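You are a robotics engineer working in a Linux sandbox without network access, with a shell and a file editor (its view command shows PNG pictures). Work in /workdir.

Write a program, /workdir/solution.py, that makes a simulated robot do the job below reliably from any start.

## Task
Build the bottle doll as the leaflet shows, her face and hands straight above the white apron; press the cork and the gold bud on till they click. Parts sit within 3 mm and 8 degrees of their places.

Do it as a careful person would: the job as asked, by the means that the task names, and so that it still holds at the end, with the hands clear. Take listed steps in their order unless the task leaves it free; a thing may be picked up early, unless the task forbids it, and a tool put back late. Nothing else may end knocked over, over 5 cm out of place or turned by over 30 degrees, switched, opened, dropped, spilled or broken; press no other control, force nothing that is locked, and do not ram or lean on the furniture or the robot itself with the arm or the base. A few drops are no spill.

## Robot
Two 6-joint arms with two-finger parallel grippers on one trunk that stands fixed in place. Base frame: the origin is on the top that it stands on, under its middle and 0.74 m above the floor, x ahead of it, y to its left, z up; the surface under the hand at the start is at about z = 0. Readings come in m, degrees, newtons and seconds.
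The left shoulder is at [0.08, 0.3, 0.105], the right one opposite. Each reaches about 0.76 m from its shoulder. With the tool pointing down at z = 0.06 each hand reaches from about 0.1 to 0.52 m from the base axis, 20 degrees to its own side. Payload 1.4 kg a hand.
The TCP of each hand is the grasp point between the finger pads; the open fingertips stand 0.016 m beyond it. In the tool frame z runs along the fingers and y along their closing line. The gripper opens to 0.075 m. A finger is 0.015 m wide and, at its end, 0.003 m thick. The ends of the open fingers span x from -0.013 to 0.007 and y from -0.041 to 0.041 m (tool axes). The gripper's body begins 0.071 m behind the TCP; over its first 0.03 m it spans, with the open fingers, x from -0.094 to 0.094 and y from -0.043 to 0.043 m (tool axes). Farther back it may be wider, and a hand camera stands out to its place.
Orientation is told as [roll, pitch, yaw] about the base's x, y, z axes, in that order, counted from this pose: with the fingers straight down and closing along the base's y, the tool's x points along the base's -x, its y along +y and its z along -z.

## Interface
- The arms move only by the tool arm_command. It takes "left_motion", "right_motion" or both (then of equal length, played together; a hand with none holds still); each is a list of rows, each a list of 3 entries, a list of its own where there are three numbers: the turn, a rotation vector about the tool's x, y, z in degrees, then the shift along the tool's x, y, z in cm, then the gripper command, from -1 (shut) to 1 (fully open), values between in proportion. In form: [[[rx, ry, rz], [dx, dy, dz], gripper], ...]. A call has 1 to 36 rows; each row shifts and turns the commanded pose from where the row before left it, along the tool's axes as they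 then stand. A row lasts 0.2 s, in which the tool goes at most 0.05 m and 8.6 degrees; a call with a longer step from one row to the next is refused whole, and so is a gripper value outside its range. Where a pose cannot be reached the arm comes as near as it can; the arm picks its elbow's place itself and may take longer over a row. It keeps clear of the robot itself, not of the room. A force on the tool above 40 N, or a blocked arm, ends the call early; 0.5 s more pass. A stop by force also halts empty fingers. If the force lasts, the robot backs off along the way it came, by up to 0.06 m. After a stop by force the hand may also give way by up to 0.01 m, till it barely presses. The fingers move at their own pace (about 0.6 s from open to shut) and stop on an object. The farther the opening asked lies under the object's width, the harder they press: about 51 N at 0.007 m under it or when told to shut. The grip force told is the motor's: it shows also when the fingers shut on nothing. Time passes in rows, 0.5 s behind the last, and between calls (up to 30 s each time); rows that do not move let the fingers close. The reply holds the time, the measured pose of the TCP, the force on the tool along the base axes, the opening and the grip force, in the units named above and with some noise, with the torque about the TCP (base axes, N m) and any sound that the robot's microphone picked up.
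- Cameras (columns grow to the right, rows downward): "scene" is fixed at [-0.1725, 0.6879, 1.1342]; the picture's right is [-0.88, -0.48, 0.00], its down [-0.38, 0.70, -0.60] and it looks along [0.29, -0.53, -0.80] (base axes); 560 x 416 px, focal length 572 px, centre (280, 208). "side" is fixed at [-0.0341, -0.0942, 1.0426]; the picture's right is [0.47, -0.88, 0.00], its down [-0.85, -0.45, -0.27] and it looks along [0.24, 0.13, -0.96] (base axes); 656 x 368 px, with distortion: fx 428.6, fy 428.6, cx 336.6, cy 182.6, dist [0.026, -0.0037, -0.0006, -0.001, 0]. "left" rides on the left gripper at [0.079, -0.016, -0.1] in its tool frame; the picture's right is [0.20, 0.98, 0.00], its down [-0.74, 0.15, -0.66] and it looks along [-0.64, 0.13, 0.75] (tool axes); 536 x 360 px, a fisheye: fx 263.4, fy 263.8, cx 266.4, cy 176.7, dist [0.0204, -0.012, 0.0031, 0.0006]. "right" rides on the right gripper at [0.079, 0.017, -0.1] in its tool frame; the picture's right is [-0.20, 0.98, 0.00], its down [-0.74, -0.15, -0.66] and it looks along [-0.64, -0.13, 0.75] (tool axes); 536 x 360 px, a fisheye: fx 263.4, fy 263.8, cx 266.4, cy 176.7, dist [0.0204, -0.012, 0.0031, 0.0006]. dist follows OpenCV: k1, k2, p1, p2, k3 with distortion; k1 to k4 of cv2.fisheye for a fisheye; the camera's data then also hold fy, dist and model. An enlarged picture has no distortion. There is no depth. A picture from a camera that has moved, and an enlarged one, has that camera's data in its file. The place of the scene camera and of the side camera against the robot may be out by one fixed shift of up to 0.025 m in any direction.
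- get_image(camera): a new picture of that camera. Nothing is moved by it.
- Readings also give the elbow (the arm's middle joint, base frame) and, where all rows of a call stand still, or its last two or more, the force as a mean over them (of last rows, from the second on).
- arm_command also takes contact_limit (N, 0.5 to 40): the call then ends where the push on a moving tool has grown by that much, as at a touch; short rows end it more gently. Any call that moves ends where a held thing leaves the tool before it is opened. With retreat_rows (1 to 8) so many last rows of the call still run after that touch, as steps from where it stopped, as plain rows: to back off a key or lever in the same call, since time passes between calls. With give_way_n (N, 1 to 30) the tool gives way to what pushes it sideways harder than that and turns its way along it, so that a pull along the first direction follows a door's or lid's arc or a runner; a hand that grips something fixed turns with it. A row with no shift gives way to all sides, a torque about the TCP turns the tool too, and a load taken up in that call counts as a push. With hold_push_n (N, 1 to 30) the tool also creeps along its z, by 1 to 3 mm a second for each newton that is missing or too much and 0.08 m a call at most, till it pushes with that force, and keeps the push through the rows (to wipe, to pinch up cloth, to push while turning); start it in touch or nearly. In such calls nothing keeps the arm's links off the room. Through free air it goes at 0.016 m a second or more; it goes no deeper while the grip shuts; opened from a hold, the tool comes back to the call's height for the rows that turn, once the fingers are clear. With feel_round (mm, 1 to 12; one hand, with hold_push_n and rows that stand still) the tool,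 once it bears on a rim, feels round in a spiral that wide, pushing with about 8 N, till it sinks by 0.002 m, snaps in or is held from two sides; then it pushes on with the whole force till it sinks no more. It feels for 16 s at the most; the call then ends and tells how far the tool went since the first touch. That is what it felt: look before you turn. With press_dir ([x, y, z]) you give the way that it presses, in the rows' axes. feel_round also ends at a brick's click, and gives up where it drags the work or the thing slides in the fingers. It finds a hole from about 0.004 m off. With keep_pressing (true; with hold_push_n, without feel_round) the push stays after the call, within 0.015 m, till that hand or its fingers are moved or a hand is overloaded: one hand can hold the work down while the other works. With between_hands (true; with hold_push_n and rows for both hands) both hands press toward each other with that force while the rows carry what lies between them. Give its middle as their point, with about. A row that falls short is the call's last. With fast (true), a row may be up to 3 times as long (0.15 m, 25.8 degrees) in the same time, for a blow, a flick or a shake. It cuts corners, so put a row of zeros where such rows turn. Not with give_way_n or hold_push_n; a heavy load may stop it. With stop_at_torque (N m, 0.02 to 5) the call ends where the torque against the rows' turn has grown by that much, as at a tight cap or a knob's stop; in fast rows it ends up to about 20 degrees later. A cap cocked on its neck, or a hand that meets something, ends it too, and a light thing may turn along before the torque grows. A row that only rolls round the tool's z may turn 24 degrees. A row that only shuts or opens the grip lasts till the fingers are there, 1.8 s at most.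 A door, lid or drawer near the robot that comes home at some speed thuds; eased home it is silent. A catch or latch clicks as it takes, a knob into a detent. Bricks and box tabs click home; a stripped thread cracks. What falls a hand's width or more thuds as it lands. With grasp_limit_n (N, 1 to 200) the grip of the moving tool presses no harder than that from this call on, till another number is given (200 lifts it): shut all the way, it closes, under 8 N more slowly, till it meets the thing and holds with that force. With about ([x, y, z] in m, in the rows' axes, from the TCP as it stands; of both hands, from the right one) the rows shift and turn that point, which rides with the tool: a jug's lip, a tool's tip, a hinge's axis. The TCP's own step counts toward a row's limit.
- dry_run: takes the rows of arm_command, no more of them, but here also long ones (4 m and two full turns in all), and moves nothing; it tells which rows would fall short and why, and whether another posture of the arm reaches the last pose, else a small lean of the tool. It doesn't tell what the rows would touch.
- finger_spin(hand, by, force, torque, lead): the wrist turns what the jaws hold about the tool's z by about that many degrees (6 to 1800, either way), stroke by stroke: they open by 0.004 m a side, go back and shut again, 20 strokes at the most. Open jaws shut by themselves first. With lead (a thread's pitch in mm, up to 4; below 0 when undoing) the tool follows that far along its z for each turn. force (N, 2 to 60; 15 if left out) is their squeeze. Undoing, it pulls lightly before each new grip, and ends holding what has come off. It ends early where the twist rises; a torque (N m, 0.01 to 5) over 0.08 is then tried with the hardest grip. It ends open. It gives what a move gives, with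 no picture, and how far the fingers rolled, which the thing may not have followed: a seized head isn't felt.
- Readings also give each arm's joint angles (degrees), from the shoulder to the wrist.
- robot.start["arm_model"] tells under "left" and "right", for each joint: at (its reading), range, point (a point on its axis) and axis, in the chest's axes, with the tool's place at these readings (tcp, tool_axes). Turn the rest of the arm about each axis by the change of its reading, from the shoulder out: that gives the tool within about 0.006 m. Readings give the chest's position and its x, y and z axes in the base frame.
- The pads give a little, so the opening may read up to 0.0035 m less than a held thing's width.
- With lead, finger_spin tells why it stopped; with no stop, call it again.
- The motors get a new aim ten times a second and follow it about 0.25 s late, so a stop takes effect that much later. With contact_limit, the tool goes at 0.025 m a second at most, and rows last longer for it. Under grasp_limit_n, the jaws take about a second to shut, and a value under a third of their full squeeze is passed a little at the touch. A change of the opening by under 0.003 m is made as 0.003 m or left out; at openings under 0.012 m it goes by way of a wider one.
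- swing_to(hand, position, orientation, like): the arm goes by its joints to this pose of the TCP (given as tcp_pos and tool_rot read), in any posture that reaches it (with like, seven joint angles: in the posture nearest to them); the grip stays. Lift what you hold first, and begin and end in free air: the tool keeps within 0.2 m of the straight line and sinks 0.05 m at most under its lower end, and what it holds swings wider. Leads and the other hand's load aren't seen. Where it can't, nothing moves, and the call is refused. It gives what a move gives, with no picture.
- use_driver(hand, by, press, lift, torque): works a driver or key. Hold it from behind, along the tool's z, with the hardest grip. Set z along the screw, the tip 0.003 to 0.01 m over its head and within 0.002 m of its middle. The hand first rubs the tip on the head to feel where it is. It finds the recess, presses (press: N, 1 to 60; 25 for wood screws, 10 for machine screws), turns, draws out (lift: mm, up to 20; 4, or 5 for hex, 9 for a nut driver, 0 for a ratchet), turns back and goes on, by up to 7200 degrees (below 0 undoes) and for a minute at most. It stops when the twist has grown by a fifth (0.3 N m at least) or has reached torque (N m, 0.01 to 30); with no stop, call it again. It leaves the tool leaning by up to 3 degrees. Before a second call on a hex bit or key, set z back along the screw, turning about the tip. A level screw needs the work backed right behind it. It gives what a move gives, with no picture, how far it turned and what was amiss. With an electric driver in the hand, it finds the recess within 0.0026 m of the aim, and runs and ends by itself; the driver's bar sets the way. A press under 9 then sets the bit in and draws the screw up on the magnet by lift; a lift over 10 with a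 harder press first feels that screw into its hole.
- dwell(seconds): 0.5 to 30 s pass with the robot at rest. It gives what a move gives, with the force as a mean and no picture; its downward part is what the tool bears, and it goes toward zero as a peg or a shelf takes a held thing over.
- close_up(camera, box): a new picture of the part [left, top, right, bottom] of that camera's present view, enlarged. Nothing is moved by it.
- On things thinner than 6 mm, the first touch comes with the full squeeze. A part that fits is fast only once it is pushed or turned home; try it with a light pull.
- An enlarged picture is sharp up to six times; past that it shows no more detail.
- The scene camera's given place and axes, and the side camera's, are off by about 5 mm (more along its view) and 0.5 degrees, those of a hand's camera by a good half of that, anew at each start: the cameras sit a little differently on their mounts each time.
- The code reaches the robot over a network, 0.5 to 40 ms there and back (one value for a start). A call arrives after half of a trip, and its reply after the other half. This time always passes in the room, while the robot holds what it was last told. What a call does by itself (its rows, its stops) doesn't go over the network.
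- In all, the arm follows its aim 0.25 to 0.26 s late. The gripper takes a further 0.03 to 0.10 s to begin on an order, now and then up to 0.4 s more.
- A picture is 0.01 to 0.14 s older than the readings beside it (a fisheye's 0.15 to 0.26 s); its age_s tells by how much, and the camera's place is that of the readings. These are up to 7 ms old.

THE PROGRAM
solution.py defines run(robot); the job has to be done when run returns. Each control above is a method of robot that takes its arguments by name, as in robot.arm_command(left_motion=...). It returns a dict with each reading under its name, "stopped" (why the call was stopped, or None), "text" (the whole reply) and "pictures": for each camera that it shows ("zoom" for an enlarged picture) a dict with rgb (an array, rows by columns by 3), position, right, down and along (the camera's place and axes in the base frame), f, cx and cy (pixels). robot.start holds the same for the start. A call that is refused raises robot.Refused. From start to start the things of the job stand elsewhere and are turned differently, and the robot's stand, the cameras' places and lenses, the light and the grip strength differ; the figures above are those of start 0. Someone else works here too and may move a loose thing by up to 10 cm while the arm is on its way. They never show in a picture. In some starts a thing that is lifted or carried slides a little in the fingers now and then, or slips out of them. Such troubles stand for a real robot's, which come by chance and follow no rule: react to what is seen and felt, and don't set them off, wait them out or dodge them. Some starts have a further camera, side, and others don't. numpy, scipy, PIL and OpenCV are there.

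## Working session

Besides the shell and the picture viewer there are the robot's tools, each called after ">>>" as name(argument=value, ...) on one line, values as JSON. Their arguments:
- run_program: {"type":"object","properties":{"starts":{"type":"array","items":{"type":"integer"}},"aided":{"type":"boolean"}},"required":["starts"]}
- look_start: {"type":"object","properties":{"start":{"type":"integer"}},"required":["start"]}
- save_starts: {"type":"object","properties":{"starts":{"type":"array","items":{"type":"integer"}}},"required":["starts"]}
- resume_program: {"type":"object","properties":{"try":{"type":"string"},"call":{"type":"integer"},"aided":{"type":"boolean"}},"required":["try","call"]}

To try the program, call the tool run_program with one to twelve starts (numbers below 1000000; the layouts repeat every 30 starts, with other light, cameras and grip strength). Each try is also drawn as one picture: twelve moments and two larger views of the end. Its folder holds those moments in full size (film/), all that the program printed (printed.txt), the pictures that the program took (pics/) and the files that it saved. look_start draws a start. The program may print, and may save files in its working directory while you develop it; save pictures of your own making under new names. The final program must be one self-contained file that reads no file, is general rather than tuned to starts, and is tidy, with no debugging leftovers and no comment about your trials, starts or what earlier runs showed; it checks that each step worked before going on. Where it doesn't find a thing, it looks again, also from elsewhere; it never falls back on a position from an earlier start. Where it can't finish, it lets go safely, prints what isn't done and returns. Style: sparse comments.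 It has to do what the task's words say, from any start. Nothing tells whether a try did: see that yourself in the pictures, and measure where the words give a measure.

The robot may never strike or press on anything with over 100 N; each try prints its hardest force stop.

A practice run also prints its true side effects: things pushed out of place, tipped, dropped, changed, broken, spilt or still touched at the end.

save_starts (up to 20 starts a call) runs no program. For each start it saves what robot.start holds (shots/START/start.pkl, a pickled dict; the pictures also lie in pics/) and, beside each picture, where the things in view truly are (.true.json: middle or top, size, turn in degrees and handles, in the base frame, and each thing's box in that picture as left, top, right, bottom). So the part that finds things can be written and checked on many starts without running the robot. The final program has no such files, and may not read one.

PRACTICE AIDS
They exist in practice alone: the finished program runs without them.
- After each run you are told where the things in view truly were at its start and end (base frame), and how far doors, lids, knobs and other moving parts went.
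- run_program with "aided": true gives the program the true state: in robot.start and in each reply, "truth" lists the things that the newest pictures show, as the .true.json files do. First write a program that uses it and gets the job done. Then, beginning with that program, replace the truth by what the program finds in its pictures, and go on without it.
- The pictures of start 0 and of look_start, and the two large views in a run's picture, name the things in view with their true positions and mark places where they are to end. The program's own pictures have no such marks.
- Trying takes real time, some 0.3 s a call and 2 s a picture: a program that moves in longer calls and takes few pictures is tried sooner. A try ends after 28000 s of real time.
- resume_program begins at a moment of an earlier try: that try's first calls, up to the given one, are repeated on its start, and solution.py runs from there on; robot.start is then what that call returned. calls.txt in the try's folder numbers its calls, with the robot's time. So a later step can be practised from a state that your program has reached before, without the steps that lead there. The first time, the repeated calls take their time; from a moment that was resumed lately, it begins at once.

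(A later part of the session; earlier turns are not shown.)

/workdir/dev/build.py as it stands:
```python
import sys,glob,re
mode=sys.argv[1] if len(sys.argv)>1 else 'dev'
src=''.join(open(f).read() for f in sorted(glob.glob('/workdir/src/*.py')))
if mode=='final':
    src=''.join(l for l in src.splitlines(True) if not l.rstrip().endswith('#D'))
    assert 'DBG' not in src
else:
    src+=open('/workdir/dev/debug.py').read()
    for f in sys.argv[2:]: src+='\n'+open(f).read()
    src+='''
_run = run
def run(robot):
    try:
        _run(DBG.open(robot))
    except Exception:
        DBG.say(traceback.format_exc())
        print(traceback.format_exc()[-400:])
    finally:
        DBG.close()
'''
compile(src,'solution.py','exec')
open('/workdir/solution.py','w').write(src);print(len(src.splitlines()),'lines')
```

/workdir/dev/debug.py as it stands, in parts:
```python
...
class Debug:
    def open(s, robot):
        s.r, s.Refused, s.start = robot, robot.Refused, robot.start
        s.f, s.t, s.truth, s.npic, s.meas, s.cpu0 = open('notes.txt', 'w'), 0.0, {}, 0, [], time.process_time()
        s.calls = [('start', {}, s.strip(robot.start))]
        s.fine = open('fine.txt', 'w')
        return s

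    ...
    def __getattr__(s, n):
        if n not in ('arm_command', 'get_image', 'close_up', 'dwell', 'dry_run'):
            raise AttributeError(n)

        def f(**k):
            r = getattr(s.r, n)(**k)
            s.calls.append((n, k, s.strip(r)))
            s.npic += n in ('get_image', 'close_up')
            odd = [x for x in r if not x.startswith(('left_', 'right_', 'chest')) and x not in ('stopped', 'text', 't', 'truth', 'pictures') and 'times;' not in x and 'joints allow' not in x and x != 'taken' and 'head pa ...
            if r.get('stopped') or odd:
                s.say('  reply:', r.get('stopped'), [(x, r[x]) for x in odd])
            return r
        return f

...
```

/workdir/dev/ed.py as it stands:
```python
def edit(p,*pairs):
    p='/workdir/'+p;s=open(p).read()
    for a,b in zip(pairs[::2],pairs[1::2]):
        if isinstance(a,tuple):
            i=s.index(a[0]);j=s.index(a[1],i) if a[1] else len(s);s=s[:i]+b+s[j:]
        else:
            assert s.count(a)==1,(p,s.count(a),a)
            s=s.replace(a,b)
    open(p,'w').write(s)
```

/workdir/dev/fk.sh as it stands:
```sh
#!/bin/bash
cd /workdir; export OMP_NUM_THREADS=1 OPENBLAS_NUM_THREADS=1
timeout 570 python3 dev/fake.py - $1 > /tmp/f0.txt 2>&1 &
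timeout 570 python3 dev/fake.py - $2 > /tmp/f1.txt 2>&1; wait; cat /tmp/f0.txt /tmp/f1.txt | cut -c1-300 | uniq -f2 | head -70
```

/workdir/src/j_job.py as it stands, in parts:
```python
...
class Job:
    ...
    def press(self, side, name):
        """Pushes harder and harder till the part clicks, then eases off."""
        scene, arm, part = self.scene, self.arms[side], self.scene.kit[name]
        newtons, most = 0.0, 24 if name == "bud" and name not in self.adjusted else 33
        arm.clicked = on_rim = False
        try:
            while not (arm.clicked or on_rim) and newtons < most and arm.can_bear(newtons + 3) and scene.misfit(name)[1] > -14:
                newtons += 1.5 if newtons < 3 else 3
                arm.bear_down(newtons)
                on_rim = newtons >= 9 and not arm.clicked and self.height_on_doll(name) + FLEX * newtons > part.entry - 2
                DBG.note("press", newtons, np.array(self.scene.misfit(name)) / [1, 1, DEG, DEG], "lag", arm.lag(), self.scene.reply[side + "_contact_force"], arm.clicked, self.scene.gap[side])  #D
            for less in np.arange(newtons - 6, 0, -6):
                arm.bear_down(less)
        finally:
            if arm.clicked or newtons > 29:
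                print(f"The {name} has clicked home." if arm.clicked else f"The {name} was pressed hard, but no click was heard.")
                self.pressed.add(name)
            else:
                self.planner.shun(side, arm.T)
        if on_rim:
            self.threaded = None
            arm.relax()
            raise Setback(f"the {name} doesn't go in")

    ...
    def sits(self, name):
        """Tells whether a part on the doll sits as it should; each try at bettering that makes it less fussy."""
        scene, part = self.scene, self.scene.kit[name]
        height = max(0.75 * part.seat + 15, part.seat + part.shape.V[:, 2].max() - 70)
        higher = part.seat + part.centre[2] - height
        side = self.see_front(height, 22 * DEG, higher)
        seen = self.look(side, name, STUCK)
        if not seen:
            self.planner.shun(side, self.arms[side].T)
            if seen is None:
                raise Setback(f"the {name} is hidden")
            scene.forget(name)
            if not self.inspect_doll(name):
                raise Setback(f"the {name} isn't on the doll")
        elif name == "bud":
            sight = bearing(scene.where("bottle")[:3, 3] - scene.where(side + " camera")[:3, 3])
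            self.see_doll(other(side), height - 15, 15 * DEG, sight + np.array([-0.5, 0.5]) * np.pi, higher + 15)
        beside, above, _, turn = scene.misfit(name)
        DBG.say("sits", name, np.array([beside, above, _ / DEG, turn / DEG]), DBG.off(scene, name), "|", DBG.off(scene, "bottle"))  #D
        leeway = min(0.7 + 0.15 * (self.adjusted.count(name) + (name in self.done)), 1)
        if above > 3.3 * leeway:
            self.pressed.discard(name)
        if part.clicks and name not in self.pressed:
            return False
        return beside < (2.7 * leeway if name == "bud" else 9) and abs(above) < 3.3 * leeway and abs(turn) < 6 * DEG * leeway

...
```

>>> run_program(starts=[312,313,314,315,316,317,318,319,320,321,322,323], aided=false)

```text
start 312: the program ran to its end; ended at 793 s after 551 calls; force stops 0; side effects: none; picture: runs/025_start312/film.png
truly, at the start (base frame, m): dress bottle middle [0.385, 0.005, 0.065], turned 11.0 degrees; yarn sash middle [0.278, 0.327, 0.023], turned 100.0 degrees; bodice middle [0.309, 0.244, 0.032], turned -55.0 degrees; pearl necklace middle [0.372, 0.343, 0.023], turned 100.0 degrees; doll head middle [0.305, -0.188, 0.036], turned -116.0 degrees; yarn pad middle [0.227, -0.195, 0.022], turned 71.0 degrees; large water pot middle [0.348, -0.354, 0.032], turned -133.0 degrees; small water pot middle [0.348, -0.088, 0.011], turned 39.0 degrees; long-stemmed cork middle [0.422, 0.261, 0.066], turned 100.0 degrees; gold bud middle [0.311, -0.265, 0.029], turned 111.0 degrees; bodice board middle [0.35, 0.294, 0.009], turned -80.0 degrees; bead board middle [0.315, -0.264, 0.014], turned -69.0 degrees; doll leaflet middle [0.602, 0.05, 0.133], turned -90.0 degrees; yellow t-shirt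 middle [0.533, 0.619, 0.032], its own corners (two of the hem, then the upper outer ends) [[0.454, 0.615, 0.001], [0.526, 0.623, 0.001], [0.582, 0.521, 0.001], [0.478, 0.696, 0.001]], the middle of its top edge [0.617, 0.596, 0.005], 21% lying open
truly, at the end (base frame, m): dress bottle middle [0.309, 0.001, 0.065], turned -50.0 degrees; yarn sash middle [0.309, 0.0, 0.085], turned 80.0 degrees; bodice middle [0.306, -0.002, 0.105], turned -50.0 degrees; pearl necklace middle [0.31, 0.001, 0.123], turned 46.0 degrees; doll head middle [0.315, 0.006, 0.154], turned -51.0 degrees; yarn pad middle [0.309, 0.001, 0.176], turned 41.0 degrees; large water pot middle [0.309, 0.001, 0.194], turned -63.0 degrees; small water pot middle [0.309, 0.001, 0.219], turned 59.0 degrees; long-stemmed cork middle [0.309, 0.001, 0.178], turned 26.0 degrees; gold bud middle [0.309, 0.001, 0.242], turned 120.0 degrees; bodice board middle [0.35, 0.294, 0.009], turned -80.0 degrees; bead board middle [0.315, -0.264, 0.014], turned -69.0 degrees; yellow t-shirt middle [0.533, 0.619, 0.032], its own corners (two of the hem, then the upper outer ends) [[0.454, 0.615, 0.001], [0.526, 0.623, 0.001], [0.582, 0.521, 0.001], [0.478, 0.696, 0.001]], the middle of its top edge [0.617, 0.596, 0.005], 21% lying open
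The cork has clicked home.
The bud has clicked home.
The doll is built.

start 313: the program ran to its end; ended at 825 s after 576 calls; force stops 0; side effects: none; picture: runs/025_start313/film.png
truly, at the start (base frame, m): dress bottle middle [0.374, 0.097, 0.065], turned 92.0 degrees; yarn sash middle [0.251, 0.307, 0.023], turned 108.0 degrees; bodice middle [0.293, 0.23, 0.032], turned -47.0 degrees; pearl necklace middle [0.341, 0.337, 0.023], turned 108.0 degrees; doll head middle [0.246, -0.287, 0.036], turned -7.0 degrees; yarn pad middle [0.356, -0.253, 0.022], turned 25.0 degrees; large water pot middle [0.408, -0.125, 0.02], turned 168.0 degrees; small water pot middle [0.414, -0.237, 0.029], turned 166.0 degrees; long-stemmed cork middle [0.402, 0.262, 0.066], turned 108.0 degrees; gold bud middle [0.303, -0.235, 0.029], turned 116.0 degrees; bodice board middle [0.327, 0.285, 0.009], turned -72.0 degrees; bead board middle [0.308, -0.233, 0.014], turned -64.0 degrees; doll leaflet middle [0.6, -0.032, 0.133], turned -86.0 degrees; yellow t-shirt middle [0.533, 0.619, 0.032], its own corners (two of the hem, then the upper outer ends) [[0.454, 0.615, 0.001], [0.526, 0.623, 0.001], [0.582, 0.521, 0.001], [0.478, 0.696, 0.001]], the middle of its top edge [0.617, 0.596, 0.005], 21% lying open
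truly, at the end (base frame, m): dress bottle middle [0.31, 0.002, 0.065], turned -68.0 degrees; yarn sash middle [0.31, 0.002, 0.085], turned 13.0 degrees; bodice middle [0.306, 0.001, 0.105], turned -68.0 degrees; pearl necklace middle [0.31, 0.002, 0.123], turned 46.0 degrees; doll head middle [0.316, 0.004, 0.154], turned -68.0 degrees; yarn pad middle [0.311, 0.002, 0.176], turned 59.0 degrees; large water pot middle [0.311, 0.003, 0.194], turned -163.0 degrees; small water pot middle [0.311, 0.002, 0.219], turned -160.0 degrees; long-stemmed cork middle [0.31, 0.002, 0.178], turned 115.0 degrees; gold bud middle [0.311, 0.002, 0.242], turned -147.0 degrees; bodice board middle [0.327, 0.285, 0.009], turned -72.0 degrees; bead board middle [0.308, -0.233, 0.014], turned -64.0 degrees; yellow t-shirt middle [0.533, 0.619, 0.032], its own corners (two of the hem, then the upper outer ends) [[0.454, 0.615, 0.001], [0.526, 0.623, 0.001], [0.582, 0.521, 0.001], [0.478, 0.696, 0.001]], the middle of its top edge [0.617, 0.596, 0.005], 21% lying open
The cork has clicked home.
The bud has clicked home.
The doll is built.

start 314: the program ran to its end; ended at 820 s after 570 calls; force stops 0; side effects: none; picture: runs/025_start314/film.png
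truly, at the start (base frame, m): dress bottle middle [0.311, 0.071, 0.065], turned 132.0 degrees; yarn sash middle [0.305, 0.387, 0.023], turned 101.0 degrees; bodice middle [0.337, 0.304, 0.032], turned -54.0 degrees; pearl necklace middle [0.398, 0.405, 0.023], turned 101.0 degrees; doll head middle [0.5, -0.095, 0.036], turned -4.0 degrees; yarn pad middle [0.472, -0.2, 0.022], turned 58.0 degrees; large water pot middle [0.478, -0.267, 0.032], turned 125.0 degrees; small water pot middle [0.373, -0.144, 0.029], turned -6.0 degrees; long-stemmed cork middle [0.45, 0.323, 0.066], turned 101.0 degrees; gold bud middle [0.39, -0.182, 0.029], turned 84.0 degrees; bodice board middle [0.377, 0.355, 0.009], turned -79.0 degrees; bead board middle [0.395, -0.182, 0.014], turned -96.0 degrees; doll leaflet middle [0.654, 0.069, 0.133], turned -94.0 degrees; yellow t-shirt middle [0.583, 0.669, 0.032], its own corners (two of the hem, then the upper outer ends) [[0.504, 0.665, 0.001], [0.576, 0.673, 0.001], [0.632, 0.571, 0.001], [0.528, 0.746, 0.001]], the middle of its top edge [0.667, 0.646, 0.005], 21% lying open
truly, at the end (base frame, m): dress bottle middle [0.297, 0.012, 0.065], turned -44.0 degrees; yarn sash middle [0.297, 0.012, 0.085], turned 35.0 degrees; bodice middle [0.295, 0.009, 0.105], turned -43.0 degrees; pearl necklace middle [0.298, 0.012, 0.123], turned 29.0 degrees; doll head middle [0.302, 0.017, 0.154], turned -45.0 degrees; yarn pad middle [0.298, 0.012, 0.176], turned 95.0 degrees; large water pot middle [0.298, 0.012, 0.194], turned 178.0 degrees; small water pot middle [0.298, 0.012, 0.219], turned 17.0 degrees; long-stemmed cork middle [0.298, 0.012, 0.178], turned -6.0 degrees; gold bud middle [0.298, 0.012, 0.242], turned -178.0 degrees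; bodice board middle [0.377, 0.355, 0.009], turned -79.0 degrees; bead board middle [0.395, -0.182, 0.014], turned -96.0 degrees; yellow t-shirt middle [0.583, 0.669, 0.032], its own corners (two of the hem, then the upper outer ends) [[0.504, 0.665, 0.001], [0.576, 0.673, 0.001], [0.632, 0.571, 0.001], [0.528, 0.746, 0.001]], the middle of its top edge [0.667, 0.646, 0.005], 21% lying open
The cork has clicked home.
The bud has clicked home.
The doll is built.

start 315: the program ran to its end; ended at 846 s after 576 calls; force stops 0; side effects: none; picture: runs/025_start315/film.png
truly, at the start (base frame, m): dress bottle middle [0.309, 0.097, 0.065], turned -14.0 degrees; yarn sash middle [0.327, 0.345, 0.023], turned 76.0 degrees; bodice middle [0.322, 0.257, 0.032], turned -79.0 degrees; pearl necklace middle [0.419, 0.322, 0.023], turned 76.0 degrees; doll head middle [0.261, -0.31, 0.036], turned -32.0 degrees; yarn pad middle [0.34, -0.325, 0.022], turned 171.0 degrees; large water pot middle [0.419, -0.236, 0.032], turned -42.0 degrees; small water pot middle [0.288, -0.13, 0.015], turned 152.0 degrees; long-stemmed cork middle [0.431, 0.227, 0.066], turned 76.0 degrees; gold bud middle [0.325, -0.24, 0.029], turned 103.0 degrees; bodice board middle [0.379, 0.286, 0.009], turned -104.0 degrees; bead board middle [0.33, -0.239, 0.014], turned -77.0 degrees; doll leaflet middle [0.638, 0.1, 0.133], turned -90.0 degrees; yellow t-shirt middle [0.583, 0.619, 0.032], its own corners (two of the hem, then the upper outer ends) [[0.504, 0.615, 0.001], [0.576, 0.623, 0.001], [0.632, 0.521, 0.001], [0.528, 0.696, 0.001]], the middle of its top edge [0.667, 0.596, 0.005], 21% lying open
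truly, at the end (base frame, m): dress bottle middle [0.309, 0.002, 0.065], turned -51.0 degrees; yarn sash middle [0.309, 0.002, 0.085], turned 10.0 degrees; bodice middle [0.306, 0.0, 0.105], turned -51.0 degrees; pearl necklace middle [0.309, 0.003, 0.123], turned 16.0 degrees; doll head middle [0.314, 0.007, 0.154], turned -51.0 degrees; yarn pad middle [0.309, 0.002, 0.176], turned -155.0 degrees; large water pot middle [0.309, 0.003, 0.194], turned -6.0 degrees; small water pot middle [0.309, 0.002, 0.219], turned 72.0 degrees; long-stemmed cork middle [0.309, 0.002, 0.178], turned 71.0 degrees; gold bud middle [0.309, 0.002, 0.242], turned 123.0 degrees; bodice board middle [0.379, 0.286, 0.009], turned -104.0 degrees; bead board middle [0.33, -0.239, 0.014], turned -77.0 degrees; yellow t-shirt middle [0.583, 0.619, 0.032], its own corners (two of the hem, then the upper outer ends) [[0.504, 0.615, 0.001], [0.576, 0.623, 0.001], [0.632, 0.521, 0.001], [0.528, 0.696, 0.001]], the middle of its top edge [0.667, 0.596, 0.005], 21% lying open
The cork has clicked home.
The bud has clicked home.
The doll is built.

start 316: the program ran to its end; ended at 819 s after 565 calls; force stops 0; side effects: none; picture: runs/025_start316/film.png
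truly, at the start (base frame, m): dress bottle middle [0.335, 0.096, 0.065], turned 169.0 degrees; yarn sash middle [0.322, 0.364, 0.023], turned 97.0 degrees; bodice middle [0.348, 0.28, 0.032], turned -58.0 degrees; pearl necklace middle [0.416, 0.376, 0.023], turned 97.0 degrees; doll head middle [0.29, -0.207, 0.036], turned 34.0 degrees; yarn pad middle [0.29, -0.32, 0.013], turned 179.0 degrees; large water pot middle [0.391, -0.241, 0.032], turned -165.0 degrees; small water pot middle [0.261, -0.092, 0.014], turned -173.0 degrees; long-stemmed cork middle [0.462, 0.29, 0.066], turned 97.0 degrees; gold bud middle [0.336, -0.191, 0.029], turned 107.0 degrees; bodice board middle [0.392, 0.327, 0.009], turned -83.0 degrees; bead board middle [0.341, -0.189, 0.014], turned -73.0 degrees; doll leaflet middle [0.653, 0.161, 0.133], turned -89.0 degrees; yellow t-shirt middle [0.583, 0.669, 0.032], its own corners (two of the hem, then the upper outer ends) [[0.504, 0.665, 0.001], [0.576, 0.673, 0.001], [0.632, 0.571, 0.001], [0.528, 0.746, 0.001]], the middle of its top edge [0.667, 0.646, 0.005], 21% lying open
truly, at the end (base frame, m): dress bottle middle [0.308, -0.002, 0.065], turned -57.0 degrees; yarn sash middle [0.308, -0.002, 0.085], turned 32.0 degrees; bodice middle [0.304, -0.004, 0.105], turned -58.0 degrees; pearl necklace middle [0.308, -0.001, 0.123], turned 32.0 degrees; doll head middle [0.314, 0.002, 0.154], turned -58.0 degrees; yarn pad middle [0.308, -0.002, 0.176], turned -64.0 degrees; large water pot middle [0.308, -0.001, 0.194], turned -130.0 degrees; small water pot middle [0.309, -0.001, 0.219], turned 147.0 degrees; long-stemmed cork middle [0.308, -0.001, 0.178], turned 9.0 degrees; gold bud middle [0.309, -0.001, 0.242], turned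 172.0 degrees; bodice board middle [0.392, 0.327, 0.009], turned -83.0 degrees; bead board middle [0.341, -0.189, 0.014], turned -73.0 degrees; doll leaflet middle [0.653, 0.161, 0.133], turned -89.0 degrees; yellow t-shirt middle [0.583, 0.669, 0.032], its own corners (two of the hem, then the upper outer ends) [[0.504, 0.665, 0.001], [0.576, 0.673, 0.001], [0.632, 0.571, 0.001], [0.528, 0.746, 0.001]], the middle of its top edge [0.667, 0.646, 0.005], 21% lying open
The cork has clicked home.
The bud has clicked home.
The doll is built.

start 317: the program ran to its end; ended at 873 s after 603 calls; force stops 0; side effects: none; picture: runs/025_start317/film.png
truly, at the start (base frame, m): dress bottle middle [0.444, 0.036, 0.065], turned 0.0 degrees; yarn sash middle [0.305, 0.379, 0.023], turned 103.0 degrees; bodice middle [0.34, 0.298, 0.032], turned -52.0 degrees; pearl necklace middle [0.398, 0.4, 0.023], turned 103.0 degrees; doll head middle [0.167, -0.14, 0.036], turned 20.0 degrees; yarn pad middle [0.233, -0.212, 0.022], turned 111.0 degrees; large water pot middle [0.34, -0.281, 0.032], turned 162.0 degrees; small water pot middle [0.405, -0.063, 0.014], turned 10.0 degrees; long-stemmed cork middle [0.452, 0.32, 0.066], turned 103.0 degrees; gold bud middle [0.268, -0.151, 0.029], turned 71.0 degrees; bodice board middle [0.378, 0.35, 0.009], turned -77.0 degrees; bead board middle [0.273, -0.153, 0.014], turned -109.0 degrees; doll leaflet middle [0.645, 0.091, 0.133], turned -87.0 degrees; yellow t-shirt middle [0.583, 0.669, 0.032], its own corners (two of the hem, then the upper outer ends) [[0.504, 0.665, 0.001], [0.576, 0.673, 0.001], [0.632, 0.571, 0.001], [0.528, 0.746, 0.001]], the middle of its top edge [0.667, 0.646, 0.005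], 21% lying open
truly, at the end (base frame, m): dress bottle middle [0.298, 0.031, 0.065], turned -50.0 degrees; yarn sash middle [0.299, 0.031, 0.085], turned 40.0 degrees; bodice middle [0.295, 0.028, 0.105], turned -50.0 degrees; pearl necklace middle [0.298, 0.031, 0.123], turned 29.0 degrees; doll head middle [0.304, 0.036, 0.154], turned -48.0 degrees; yarn pad middle [0.298, 0.032, 0.176], turned 88.0 degrees; large water pot middle [0.298, 0.032, 0.194], turned -128.0 degrees; small water pot middle [0.299, 0.032, 0.219], turned -32.0 degrees; long-stemmed cork middle [0.298, 0.031, 0.178], turned 56.0 degrees; gold bud middle [0.299, 0.032, 0.242], turned 33.0 degrees; bodice board middle [0.378, 0.35, 0.009], turned -77.0 degrees; bead board middle [0.273, -0.153, 0.014], turned -109.0 degrees; yellow t-shirt middle [0.583, 0.669, 0.032], its own corners (two of the hem, then the upper outer ends) [[0.504, 0.665, 0.001], [0.576, 0.673, 0.001], [0.632, 0.571, 0.001], [0.528, 0.746, 0.001]], the middle of its top edge [0.667, 0.646, 0.005], 21% lying open
The cork has clicked home.
Setback: the bud sticks.
The bud has clicked home.
The doll is built.

start 318: the program ran to its end; ended at 800 s after 551 calls; force stops 0; side effects: none; picture: runs/025_start318/film.png
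truly, at the start (base frame, m): dress bottle middle [0.424, 0.04, 0.065], turned 15.0 degrees; yarn sash middle [0.318, 0.29, 0.023], turned 96.0 degrees; bodice middle [0.343, 0.205, 0.032], turned -59.0 degrees; pearl necklace middle [0.413, 0.299, 0.023], turned 96.0 degrees; doll head middle [0.372, -0.168, 0.036], turned 2.0 degrees; yarn pad middle [0.287, -0.135, 0.022], turned -46.0 degrees; large water pot middle [0.257, -0.318, 0.032], turned -68.0 degrees; small water pot middle [0.356, -0.312, 0.029], turned -72.0 degrees; long-stemmed cork middle [0.456, 0.213, 0.066], turned 96.0 degrees; gold bud middle [0.289, -0.239, 0.029], turned 117.0 degrees; bodice board middle [0.387, 0.252, 0.009], turned -84.0 degrees; bead board middle [0.293, -0.237, 0.014], turned -63.0 degrees; yellow t-shirt middle [0.583, 0.569, 0.032], its own corners (two of the hem, then the upper outer ends) [[0.504, 0.565, 0.001], [0.576, 0.573, 0.001], [0.632, 0.471, 0.001], [0.528, 0.646, 0.001]], the middle of its top edge [0.667, 0.546, 0.005], 21% lying open; doll leaflet middle [0.649, 0.058, 0.133], turned -85.0 degrees
truly, at the end (base frame, m): dress bottle middle [0.31, 0.0, 0.065], turned -49.0 degrees; yarn sash middle [0.31, 0.0, 0.085], turned 48.0 degrees; bodice middle [0.307, -0.003, 0.105], turned -49.0 degrees; pearl necklace middle [0.311, -0.001, 0.123], turned 45.0 degrees; doll head middle [0.315, 0.003, 0.154], turned -49.0 degrees; yarn pad middle [0.31, -0.001, 0.176], turned -57.0 degrees; large water pot middle [0.31, -0.001, 0.194], turned -60.0 degrees; small water pot middle [0.31, -0.002, 0.219], turned -22.0 degrees; long-stemmed cork middle [0.31, -0.001, 0.178], turned 12.0 degrees; gold bud middle [0.31, -0.002, 0.242], turned 122.0 degrees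; bead board middle [0.293, -0.237, 0.014], turned -63.0 degrees; bodice board middle [0.387, 0.252, 0.009], turned -84.0 degrees; yellow t-shirt middle [0.583, 0.569, 0.032], its own corners (two of the hem, then the upper outer ends) [[0.504, 0.565, 0.001], [0.576, 0.573, 0.001], [0.632, 0.471, 0.001], [0.528, 0.646, 0.001]], the middle of its top edge [0.667, 0.546, 0.005], 21% lying open
Setback: the bottle isn't as it was.
Setback: the bodice isn't as it was.
The cork has clicked home.
The bud has clicked home.
The doll is built.

start 319: the program ran to its end; ended at 825 s after 567 calls; force stops 0; side effects: none; picture: runs/025_start319/film.png
truly, at the start (base frame, m): dress bottle middle [0.475, -0.039, 0.065], turned 87.0 degrees; yarn sash middle [0.304, 0.298, 0.023], turned 89.0 degrees; bodice middle [0.318, 0.211, 0.032], turned -66.0 degrees; pearl necklace middle [0.399, 0.296, 0.023], turned 89.0 degrees; doll head middle [0.273, -0.114, 0.036], turned 34.0 degrees; yarn pad middle [0.386, -0.301, 0.014], turned 0.0 degrees; large water pot middle [0.407, -0.145, 0.032], turned -114.0 degrees; small water pot middle [0.215, -0.218, 0.029], turned 142.0 degrees; long-stemmed cork middle [0.432, 0.205, 0.066], turned 89.0 degrees; gold bud middle [0.291, -0.203, 0.029], turned 96.0 degrees; bodice board middle [0.368, 0.252, 0.009], turned -91.0 degrees; bead board middle [0.296, -0.202, 0.014], turned -84.0 degrees; doll leaflet middle [0.638, 0.067, 0.133], turned -85.0 degrees; yellow t-shirt middle [0.583, 0.569, 0.032], its own corners (two of the hem, then the upper outer ends) [[0.504, 0.565, 0.001], [0.576, 0.573, 0.001], [0.632, 0.471, 0.001], [0.528, 0.646, 0.001]], the middle of its top edge [0.667, 0.546, 0.005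], 21% lying open
truly, at the end (base frame, m): dress bottle middle [0.312, 0.001, 0.065], turned -43.0 degrees; yarn sash middle [0.312, 0.001, 0.085], turned 97.0 degrees; bodice middle [0.309, -0.003, 0.105], turned -43.0 degrees; pearl necklace middle [0.313, 0.0, 0.123], turned 46.0 degrees; doll head middle [0.317, 0.006, 0.154], turned -43.0 degrees; yarn pad middle [0.313, 0.001, 0.176], turned 121.0 degrees; large water pot middle [0.312, 0.001, 0.194], turned -109.0 degrees; small water pot middle [0.312, 0.002, 0.219], turned 122.0 degrees; long-stemmed cork middle [0.312, 0.001, 0.178], turned 100.0 degrees; gold bud middle [0.312, 0.001, 0.242], turned 161.0 degrees; bodice board middle [0.368, 0.252, 0.009], turned -91.0 degrees; bead board middle [0.296, -0.202, 0.014], turned -84.0 degrees; yellow t-shirt middle [0.583, 0.569, 0.032], its own corners (two of the hem, then the upper outer ends) [[0.504, 0.565, 0.001], [0.576, 0.573, 0.001], [0.632, 0.471, 0.001], [0.528, 0.646, 0.001]], the middle of its top edge [0.667, 0.546, 0.005], 21% lying open
Setback: the sash isn't as it was.
The cork has clicked home.
The bud has clicked home.
The doll is built.

start 320: the program ran to its end; ended at 839 s after 592 calls; force stops 0; side effects: none; picture: runs/025_start320/film.png
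truly, at the start (base frame, m): dress bottle middle [0.383, 0.118, 0.065], turned -158.0 degrees; yarn sash middle [0.312, 0.398, 0.023], turned 86.0 degrees; bodice middle [0.322, 0.31, 0.032], turned -69.0 degrees; pearl necklace middle [0.407, 0.392, 0.023], turned 86.0 degrees; doll head middle [0.297, -0.068, 0.036], turned -128.0 degrees; yarn pad middle [0.27, -0.23, 0.014], turned -179.0 degrees; large water pot middle [0.456, -0.041, 0.021], turned 104.0 degrees; small water pot middle [0.419, -0.137, 0.029], turned 180.0 degrees; long-stemmed cork middle [0.436, 0.3, 0.066], turned 86.0 degrees; gold bud middle [0.307, -0.127, 0.029], turned 82.0 degrees; bodice board middle [0.374, 0.349, 0.009], turned -94.0 degrees; bead board middle [0.312, -0.127, 0.014], turned -98.0 degrees; doll leaflet middle [0.647, 0.093, 0.133], turned -84.0 degrees; yellow t-shirt middle [0.583, 0.669, 0.032], its own corners (two of the hem, then the upper outer ends) [[0.504, 0.665, 0.001], [0.576, 0.673, 0.001], [0.632, 0.571, 0.001], [0.528, 0.746, 0.001]], the middle of its top edge [0.667, 0.646, 0.005], 21% lying open
truly, at the end (base frame, m): dress bottle middle [0.301, 0.05, 0.065], turned -52.0 degrees; yarn sash middle [0.301, 0.05, 0.085], turned 25.0 degrees; bodice middle [0.297, 0.048, 0.105], turned -50.0 degrees; pearl necklace middle [0.301, 0.05, 0.123], turned 24.0 degrees; doll head middle [0.305, 0.054, 0.154], turned -48.0 degrees; yarn pad middle [0.3, 0.05, 0.176], turned -24.0 degrees; large water pot middle [0.301, 0.051, 0.194], turned 105.0 degrees; small water pot middle [0.301, 0.05, 0.219], turned -160.0 degrees; long-stemmed cork middle [0.301, 0.05, 0.178], turned 15.0 degrees; gold bud middle [0.301, 0.05, 0.242], turned 77.0 degrees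; bodice board middle [0.374, 0.349, 0.009], turned -94.0 degrees; bead board middle [0.312, -0.127, 0.014], turned -98.0 degrees; yellow t-shirt middle [0.583, 0.669, 0.032], its own corners (two of the hem, then the upper outer ends) [[0.504, 0.665, 0.001], [0.576, 0.673, 0.001], [0.632, 0.571, 0.001], [0.528, 0.746, 0.001]], the middle of its top edge [0.667, 0.646, 0.005], 21% lying open
The cork has clicked home.
The bud has clicked home.
The doll is built.

start 321: the program ran to its end; ended at 825 s after 586 calls; force stops 0; side effects: none; picture: runs/025_start321/film.png
truly, at the start (base frame, m): dress bottle middle [0.467, 0.053, 0.065], turned -99.0 degrees; yarn sash middle [0.332, 0.382, 0.023], turned 96.0 degrees; bodice middle [0.356, 0.297, 0.032], turned -59.0 degrees; pearl necklace middle [0.426, 0.391, 0.023], turned 96.0 degrees; doll head middle [0.38, -0.126, 0.036], turned -14.0 degrees; yarn pad middle [0.318, -0.032, 0.022], turned 25.0 degrees; large water pot middle [0.31, -0.262, 0.018], turned -139.0 degrees; small water pot middle [0.274, -0.097, 0.029], turned 33.0 degrees; long-stemmed cork middle [0.47, 0.305, 0.066], turned 96.0 degrees; gold bud middle [0.275, -0.147, 0.029], turned 110.0 degrees; bodice board middle [0.401, 0.343, 0.009], turned -84.0 degrees; bead board middle [0.279, -0.145, 0.014], turned -70.0 degrees; doll leaflet middle [0.623, -0.007, 0.133], turned -89.0 degrees; yellow t-shirt middle [0.583, 0.669, 0.032], its own corners (two of the hem, then the upper outer ends) [[0.504, 0.665, 0.001], [0.576, 0.673, 0.001], [0.632, 0.571, 0.001], [0.528, 0.746, 0.001]], the middle of its top edge [0.667, 0.646, 0.005], 21% lying open
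truly, at the end (base frame, m): dress bottle middle [0.298, 0.058, 0.065], turned -51.0 degrees; yarn sash middle [0.298, 0.058, 0.085], turned 34.0 degrees; bodice middle [0.295, 0.056, 0.105], turned -51.0 degrees; pearl necklace middle [0.298, 0.059, 0.123], turned 37.0 degrees; doll head middle [0.303, 0.061, 0.154], turned -52.0 degrees; yarn pad middle [0.298, 0.058, 0.176], turned 6.0 degrees; large water pot middle [0.298, 0.058, 0.194], turned -16.0 degrees; small water pot middle [0.299, 0.058, 0.219], turned 45.0 degrees; long-stemmed cork middle [0.298, 0.058, 0.178], turned 90.0 degrees; gold bud middle [0.298, 0.058, 0.242], turned 122.0 degrees; bodice board middle [0.401, 0.344, 0.009], turned -84.0 degrees; bead board middle [0.279, -0.145, 0.014], turned -70.0 degrees; yellow t-shirt middle [0.583, 0.669, 0.032], its own corners (two of the hem, then the upper outer ends) [[0.504, 0.665, 0.001], [0.576, 0.673, 0.001], [0.632, 0.571, 0.001], [0.528, 0.746, 0.001]], the middle of its top edge [0.667, 0.646, 0.005], 21% lying open
The cork has clicked home.
The bud has clicked home.
The doll is built.

start 322: the program ran to its end; ended at 955 s after 627 calls; force stops 0; side effects: none; picture: runs/025_start322/film.png
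truly, at the start (base frame, m): dress bottle middle [0.379, 0.073, 0.065], turned 53.0 degrees; yarn sash middle [0.287, 0.36, 0.023], turned 100.0 degrees; bodice middle [0.317, 0.277, 0.032], turned -55.0 degrees; pearl necklace middle [0.38, 0.376, 0.023], turned 100.0 degrees; doll head middle [0.395, -0.245, 0.036], turned 114.0 degrees; yarn pad middle [0.472, -0.118, 0.004], turned -170.0 degrees; large water pot middle [0.301, -0.257, 0.032], turned -53.0 degrees; small water pot middle [0.369, -0.111, 0.029], turned 23.0 degrees; long-stemmed cork middle [0.43, 0.293, 0.066], turned 100.0 degrees; gold bud middle [0.311, -0.177, 0.029], turned 69.0 degrees; bodice board middle [0.358, 0.327, 0.009], turned -80.0 degrees; bead board middle [0.315, -0.179, 0.014], turned -111.0 degrees; doll leaflet middle [0.65, 0.129, 0.133], turned -92.0 degrees; yellow t-shirt middle [0.583, 0.669, 0.032], its own corners (two of the hem, then the upper outer ends) [[0.504, 0.665, 0.001], [0.576, 0.673, 0.001], [0.632, 0.571, 0.001], [0.528, 0.746, 0.001]], the middle of its top edge [0.667, 0.646, 0.005], 21% lying open
truly, at the end (base frame, m): dress bottle middle [0.3, 0.021, 0.065], turned -51.0 degrees; yarn sash middle [0.299, 0.021, 0.085], turned 6.0 degrees; bodice middle [0.296, 0.018, 0.105], turned -51.0 degrees; pearl necklace middle [0.299, 0.021, 0.123], turned 29.0 degrees; doll head middle [0.305, 0.025, 0.154], turned -51.0 degrees; yarn pad middle [0.3, 0.021, 0.176], turned -161.0 degrees; large water pot middle [0.3, 0.021, 0.194], turned -45.0 degrees; small water pot middle [0.3, 0.021, 0.219], turned 53.0 degrees; long-stemmed cork middle [0.3, 0.021, 0.178], turned 55.0 degrees; gold bud middle [0.3, 0.021, 0.242], turned 53.0 degrees; bodice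 board middle [0.358, 0.327, 0.009], turned -80.0 degrees; bead board middle [0.315, -0.179, 0.014], turned -111.0 degrees; yellow t-shirt middle [0.583, 0.669, 0.032], its own corners (two of the hem, then the upper outer ends) [[0.504, 0.665, 0.001], [0.576, 0.673, 0.001], [0.632, 0.571, 0.001], [0.528, 0.746, 0.001]], the middle of its top edge [0.667, 0.646, 0.005], 21% lying open; doll leaflet middle [0.65, 0.129, 0.133], turned -92.0 degrees
The cork has clicked home.
Setback: the head isn't as it was.
The bud has clicked home.
The doll is built.

start 323: the program ran to its end; ended at 924 s after 620 calls; force stops 0; side effects: none; picture: runs/025_start323/film.png
truly, at the start (base frame, m): dress bottle middle [0.319, 0.023, 0.065], turned -145.0 degrees; yarn sash middle [0.248, 0.34, 0.023], turned 96.0 degrees; bodice middle [0.274, 0.256, 0.032], turned -59.0 degrees; pearl necklace middle [0.343, 0.351, 0.023], turned 96.0 degrees; doll head middle [0.413, -0.306, 0.036], turned 142.0 degrees; yarn pad middle [0.407, -0.228, 0.022], turned -126.0 degrees; large water pot middle [0.256, -0.302, 0.032], turned 169.0 degrees; small water pot middle [0.475, -0.19, 0.011], turned 118.0 degrees; long-stemmed cork middle [0.387, 0.265, 0.066], turned 96.0 degrees; gold bud middle [0.329, -0.206, 0.029], turned 89.0 degrees; bodice board middle [0.318, 0.303, 0.009], turned -84.0 degrees; bead board middle [0.334, -0.206, 0.014], turned -91.0 degrees; doll leaflet middle [0.589, 0.085, 0.133], turned -90.0 degrees; yellow t-shirt middle [0.533, 0.619, 0.032], its own corners (two of the hem, then the upper outer ends) [[0.454, 0.615, 0.001], [0.526, 0.623, 0.001], [0.582, 0.521, 0.001], [0.478, 0.696, 0.001]], the middle of its top edge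 [0.617, 0.596, 0.005], 21% lying open
truly, at the end (base frame, m): dress bottle middle [0.309, 0.0, 0.065], turned -49.0 degrees; yarn sash middle [0.309, 0.0, 0.085], turned 77.0 degrees; bodice middle [0.306, -0.003, 0.105], turned -48.0 degrees; pearl necklace middle [0.308, 0.0, 0.123], turned 33.0 degrees; doll head middle [0.313, 0.004, 0.154], turned -49.0 degrees; yarn pad middle [0.309, 0.0, 0.176], turned -87.0 degrees; large water pot middle [0.308, 0.0, 0.194], turned 174.0 degrees; small water pot middle [0.308, 0.0, 0.219], turned -176.0 degrees; long-stemmed cork middle [0.308, 0.0, 0.178], turned 87.0 degrees; gold bud middle [0.308, 0.0, 0.242], turned 154.0 degrees; bodice board middle [0.318, 0.303, 0.009], turned -84.0 degrees; bead board middle [0.334, -0.206, 0.014], turned -91.0 degrees; yellow t-shirt middle [0.533, 0.619, 0.032], its own corners (two of the hem, then the upper outer ends) [[0.454, 0.615, 0.001], [0.526, 0.623, 0.001], [0.582, 0.521, 0.001], [0.478, 0.696, 0.001]], the middle of its top edge [0.617, 0.596, 0.005], 21% lying open; doll leaflet middle [0.589, 0.085, 0.133], turned -90.0 degrees
Setback: the bodice isn't as it was.
The cork was pressed hard, but no click was heard.
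The cork has clicked home.
The bud has clicked home.
The doll is built.
```

```bash
cd /workdir && python3 - <<'EOF'
import glob,os,cv2,numpy as np
d='runs/025_start323'
C=[l.split() for l in open(d+'/calls.txt')]
P=[(int(c[0]),float(c[1])) for c in C if c[3] in('close_up','get_image')]
fs=sorted((f for f in glob.glob(d+'/pics/*.png') if not os.path.basename(f).startswith('000_')),key=lambda f:int(os.path.basename(f).split('_')[0]))
print(len(P),len(fs))
prev=0
for k,(n,t) in enumerate(P):
    if n-prev>10: print('gap before pic',k,'call',n,'t',t,n-prev)
    prev=n
EOF
```

```text
184 184
gap before pic 36 call 118 t 217.6 13
gap before pic 60 call 195 t 349.1 12
gap before pic 86 call 302 t 497.5 24
gap before pic 94 call 336 t 547.7 17
gap before pic 106 call 387 t 624.0 18
gap before pic 120 call 434 t 687.1 15
gap before pic 134 call 488 t 757.7 15
gap before pic 148 call 535 t 820.0 11
```

```bash
cd /workdir && sed -n 268,345p runs/025_start323/calls.txt | tr '\n' ';' | sed 's/arm_command/A/g; s/close_up/C/g'; python3 - <<'EOF'
import glob,os,cv2,numpy as np
d='runs/025_start323'
fs=sorted((f for f in glob.glob(d+'/pics/*.png') if not os.path.basename(f).startswith('000_')),key=lambda f:int(os.path.basename(f).split('_')[0]))
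ims=[]
for k in range(82,97):
    im=cv2.resize(cv2.imread(fs[k]),(300,300));cv2.putText(im,str(k),(5,20),0,.7,(0,255,255),2);ims.append(im)
cv2.imwrite('/tmp/c323.png',np.vstack([np.hstack(ims[i:i+5]) for i in (0,5,10)]))
EOF
grep -h "press" runs/023_start2{10,13,35}/fine.txt | cut -c1-170 | awk 'NR<=26'
```

```text
268 456.9 s A;269 457.9 s A;270 458.0 s C;271 459.0 s C;272 460.4 s A;273 461.3 s A;274 462.3 s A;275 463.2 s A;276 464.2 s A;277 465.1 s A;278 465.2 s C;279 467.1 s A;280 468.4 s A;281 469.8 s A;282 471.1 s A;283 472.5 s A;284 473.8 s A;285 475.2 s A;286 476.5 s A;287 477.9 s A;288 479.3 s A;289 480.6 s A;290 482.0 s A;291 483.3 s A;292 484.7 s A;293 486.0 s A;294 487.4 s A;295 488.7 s A;296 489.9 s A;297 490.8 s A;298 492.2 s A;299 493.7 s A;300 495.5 s A;301 497.5 s A;302 497.5 s C;303 498.8 s C;304 502.6 s A;305 506.2 s A;306 508.4 s A;307 508.5 s C;308 509.8 s C;309 510.2 s C;310 514.0 s A;311 515.8 s A;312 515.8 s C;313 518.4 s A;314 518.4 s C;315 520.8 s A;316 521.8 s A;317 522.7 s A;318 524.1 s A;319 524.2 s C;320 526.3 s A;321 527.2 s A;322 528.6 s A;323 529.9 s A;324 531.3 s A;325 532.6 s A;326 534.0 s A;327 535.4 s A;328 536.7 s A;329 537.7 s A;330 539.0 s A;331 540.6 s A;332 542.5 s A;333 544.3 s A;334 546.2 s A;335 547.6 s A;336 547.7 s C;337 549.0 s C;338 549.8 s C;339 553.6 s A;340 558.7 s A;341 558.7 s C;342 561.3 s A;343 561.4 s C;344 563.7 s A;345 564.6 s A;[256 430s c120] press 1.5 [0.6 9.9 1.  0. ] lag [-0.1 -0.6  0.3] [0.5, -0.8, 2.3] False 4.7
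[257 431s c120] press 3.0 [0.8 8.6 1.4 0. ] lag [ 0.4 -0.2  1.2] [0.5, 0.1, 4.8] False 4.7
[258 432s c120] press 6.0 [2.  6.1 1.1 0. ] lag [ 0.6 -0.8  2.6] [0.4, -0.7, 5.6] False 4.7
[259 434s c120] press 9.0 [3.4 3.1 1.  0. ] lag [ 0.8 -0.9  3.2] [-0.7, -2.1, 7.2] False 4.7
[260 435s c120] press 12.0 [4.4 1.5 1.1 0. ] lag [ 0.8 -0.7  1.6] [0.3, -0.2, 11.0] False 4.7
[261 436s c120] press 15.0 [4.9 0.3 1.1 0. ] lag [0.9 0.1 1.2] [-0.3, -0.3, 13.4] False 4.7
[262 438s c120] press 18.0 [ 6.7 -3.6  0.6  0. ] lag [ 0.3 -1.3  4.3] [1.7, -1.7, 16.6] True 4.7
[574 836s c179] press 1.5 [ 0.8  1.2  1.6 -0. ] lag [-0.2  1.4  3.6] [-0.3, -0.1, -0.5] False 15.2
[575 838s c179] press 3.0 [ 0.8  0.4  1.9 -0. ] lag [-0.3  0.1  0.8] [-1.3, -0.6, 1.3] False 15.2
[576 839s c179] press 6.0 [ 0.8 -0.2  2.3 -0. ] lag [-0.5  0.6  0.6] [-0.5, 0.7, 5.9] False 15.2
[577 840s c179] press 9.0 [ 1.2 -2.1  2.8 -0. ] lag [-0.5  0.5  1.9] [-0.7, -0.7, 8.2] True 15.2
[300 481s c124] press 1.5 [ 0.  10.   0.3  0. ] lag [-0.6 -0.6  0. ] [-0.4, 1.2, 0.6] False 4.6
[301 482s c124] press 3.0 [0.7 9.7 0.2 0. ] lag [-0.1 -0.6  0.3] [-0.4, 0.5, 2.5] False 4.6
[302 484s c124] press 6.0 [0.9 8.5 0.2 0. ] lag [0.5 0.3 1.1] [-0.2, -0.3, 3.7] False 4.6
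[303 485s c124] press 9.0 [1.7 4.8 0.7 0. ] lag [0.2 0.1 3.6] [-0.1, -0.7, 5.4] False 4.6
[304 486s c124] press 12.0 [2.  3.4 0.8 0. ] lag [ 0.3 -0.2  1.4] [-0.1, 0.3, 10.1] False 4.6
[305 488s c124] press 15.0 [2.3 2.4 0.8 0. ] lag [ 0.2 -0.6  1. ] [0.4, 0.0, 14.5] False 4.6
[306 489s c124] press 18.0 [ 2.9 -2.2  1.2  0. ] lag [ 0.2 -0.5  4.5] [-0.5, 1.4, 13.6] True 4.6
[587 862s c181] press 1.5 [ 0.9  1.   0.3 -0. ] lag [1.3 0.3 3.7] [0.4, 0.6, 2.7] False 15.8
[588 864s c181] press 3.0 [ 0.8  0.4  0.3 -0. ] lag [ 0.3 -0.4  0.6] [0.0, 2.2, 4.3] False 15.8
[589 865s c181] press 6.0 [ 1.1  0.   0.5 -0. ] lag [ 0.7 -0.1  0.4] [1.5, 1.3, 6.4] False 15.8
[590 866s c181] press 9.0 [ 1.2 -1.7  0.6 -0. ] lag [-0.1  0.2  1.7] [-0.4, -0.2, 8.7] True 15.8
[249 421s c119] press 1.5 [ 0.7 10.4  0.4  0. ] lag [ 0.3 -0.8 -0.2] [0.9, -0.4, 1.8] False 4.6
[250 422s c119] press 3.0 [0.5 9.8 0.5 0. ] lag [-0.2 -0.1  0.7] [-1.3, 1.4, -0.4] False 4.6
[251 424s c119] press 6.0 [1.2 8.1 0.5 0. ] lag [ 0.  -0.3  1.7] [1.1, -1.0, 6.0] False 4.6
[252 425s c119] press 9.0 [1.7 4.4 0.4 0. ] lag [-0.5  0.   3.6] [1.0, -0.8, 7.4] False 4.6
```

View /tmp/c323.png

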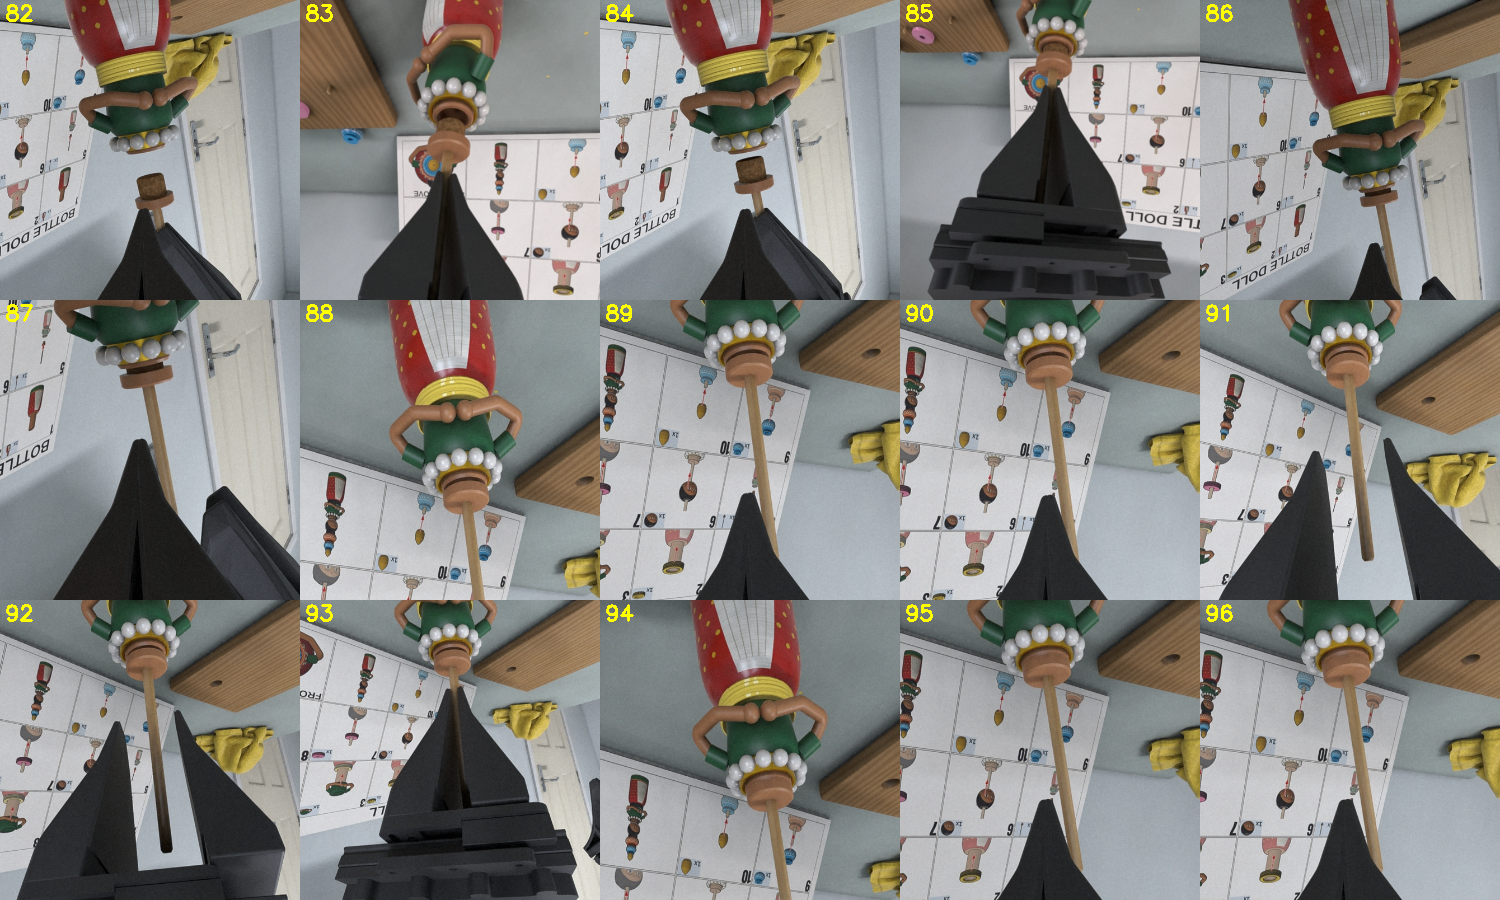

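```bash
cd /workdir && python3 - <<'EOF'
import glob,re,numpy as np
for n in('cork','bud'):
    v=[]
    for f in glob.glob('runs/0[12][1389]_start*/notes.txt'):
        if f[5:8] in('018','019','021','023'):
            for l in open(f):
                m=re.search(r'sits '+n+r' \[([^\]]*)\]',l)
                if m: v.append(float(m.group(1).split()[1]))
    print(n,len(v),np.percentile(v,[0,5,50,95,100]))
EOF
grep -h "seated cork\|seated bud" runs/0{18,19,21,23}_start*/notes.txt | grep -c True; grep -h "seated cork\|seated bud" runs/0{18,19,21,23}_start*/notes.txt | grep -c False; grep -h "press .*True" runs/0{18,19,21,23}_start*/fine.txt | awk '{print $5, ($NF<8?"cork":"bud")}' | sort -k2,2 -k1,1n | uniq -c
```

```text
cork 48 [-0.4   -0.1    0.1    0.465  0.6  ]
bud 92 [-0.2   -0.145  0.1    0.4    0.6  ]
94
0
     18 9.0 bud
     26 12.0 bud
      1 24.0 bud
      1 15.0 cork
     45 18.0 cork
      1 21.0 cork
      1 24.0 cork
```

```bash
cd /workdir && cat > /tmp/e5.py <<'EOF'
exec(open('/workdir/dev/ed.py').read())
edit('src/j_job.py',
'''            if arm.clicked or newtons > 29:
                print(f"The {name} has clicked home." if arm.clicked else f"The {name} was pressed hard, but no click was heard.")
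''','''            print(f"The {name} has clicked home." if arm.clicked else f"No click was heard from the {name}.")
            if arm.clicked or newtons > 29 and name in self.adjusted:
''',
'''        if above > 3.3 * leeway:
            self.pressed.discard(name)
''','''        if above > 2.2 * leeway:
            self.pressed.discard(name)
''')
EOF
python3 /tmp/e5.py; python3 dev/build.py final; python3 /tmp/lint.py | head -3; diff /tmp/solution_final_025.py solution.py; bash dev/fk.sh 24 27; cp solution.py /tmp/solution_final_026.py
```

```text
2661 lines
unused defs ['run']
unused stores ['_']
longest 140 0
2440,2441c2440,2441
<             if arm.clicked or newtons > 29:
<                 print(f"The {name} has clicked home." if arm.clicked else f"The {name} was pressed hard, but no click was heard.")
---
>             print(f"The {name} has clicked home." if arm.clicked else f"No click was heard from the {name}.")
>             if arm.clicked or newtons > 29 and name in self.adjusted:
2538c2538
<         if above > 3.3 * leeway:
---
>         if above > 2.2 * leeway:
The cork has clicked home.
24 54s 611s 372 rmin 144 [310.4   0.3] t0, sd, sash 1.06, bodic 1.14, neckl 1.43, cork 1.84, lean30 dq7, head 1.03, pad 1.14, large 1.37, small 1.14, bud 3.04, lean38 dq12
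The cork has clicked home.
27 55s 643s 396 rmin 101 [300.2 -30.2] t0, sd, sash 1.06, bodic 1.1, neckl 1.43, cork 1.86, lean31 dq7, head 1.65, pad 1.78, large None [ 555. -369.] T113, t60, sd, large 0.71, small 1.06, bud 2.96, lean53 dq9
```

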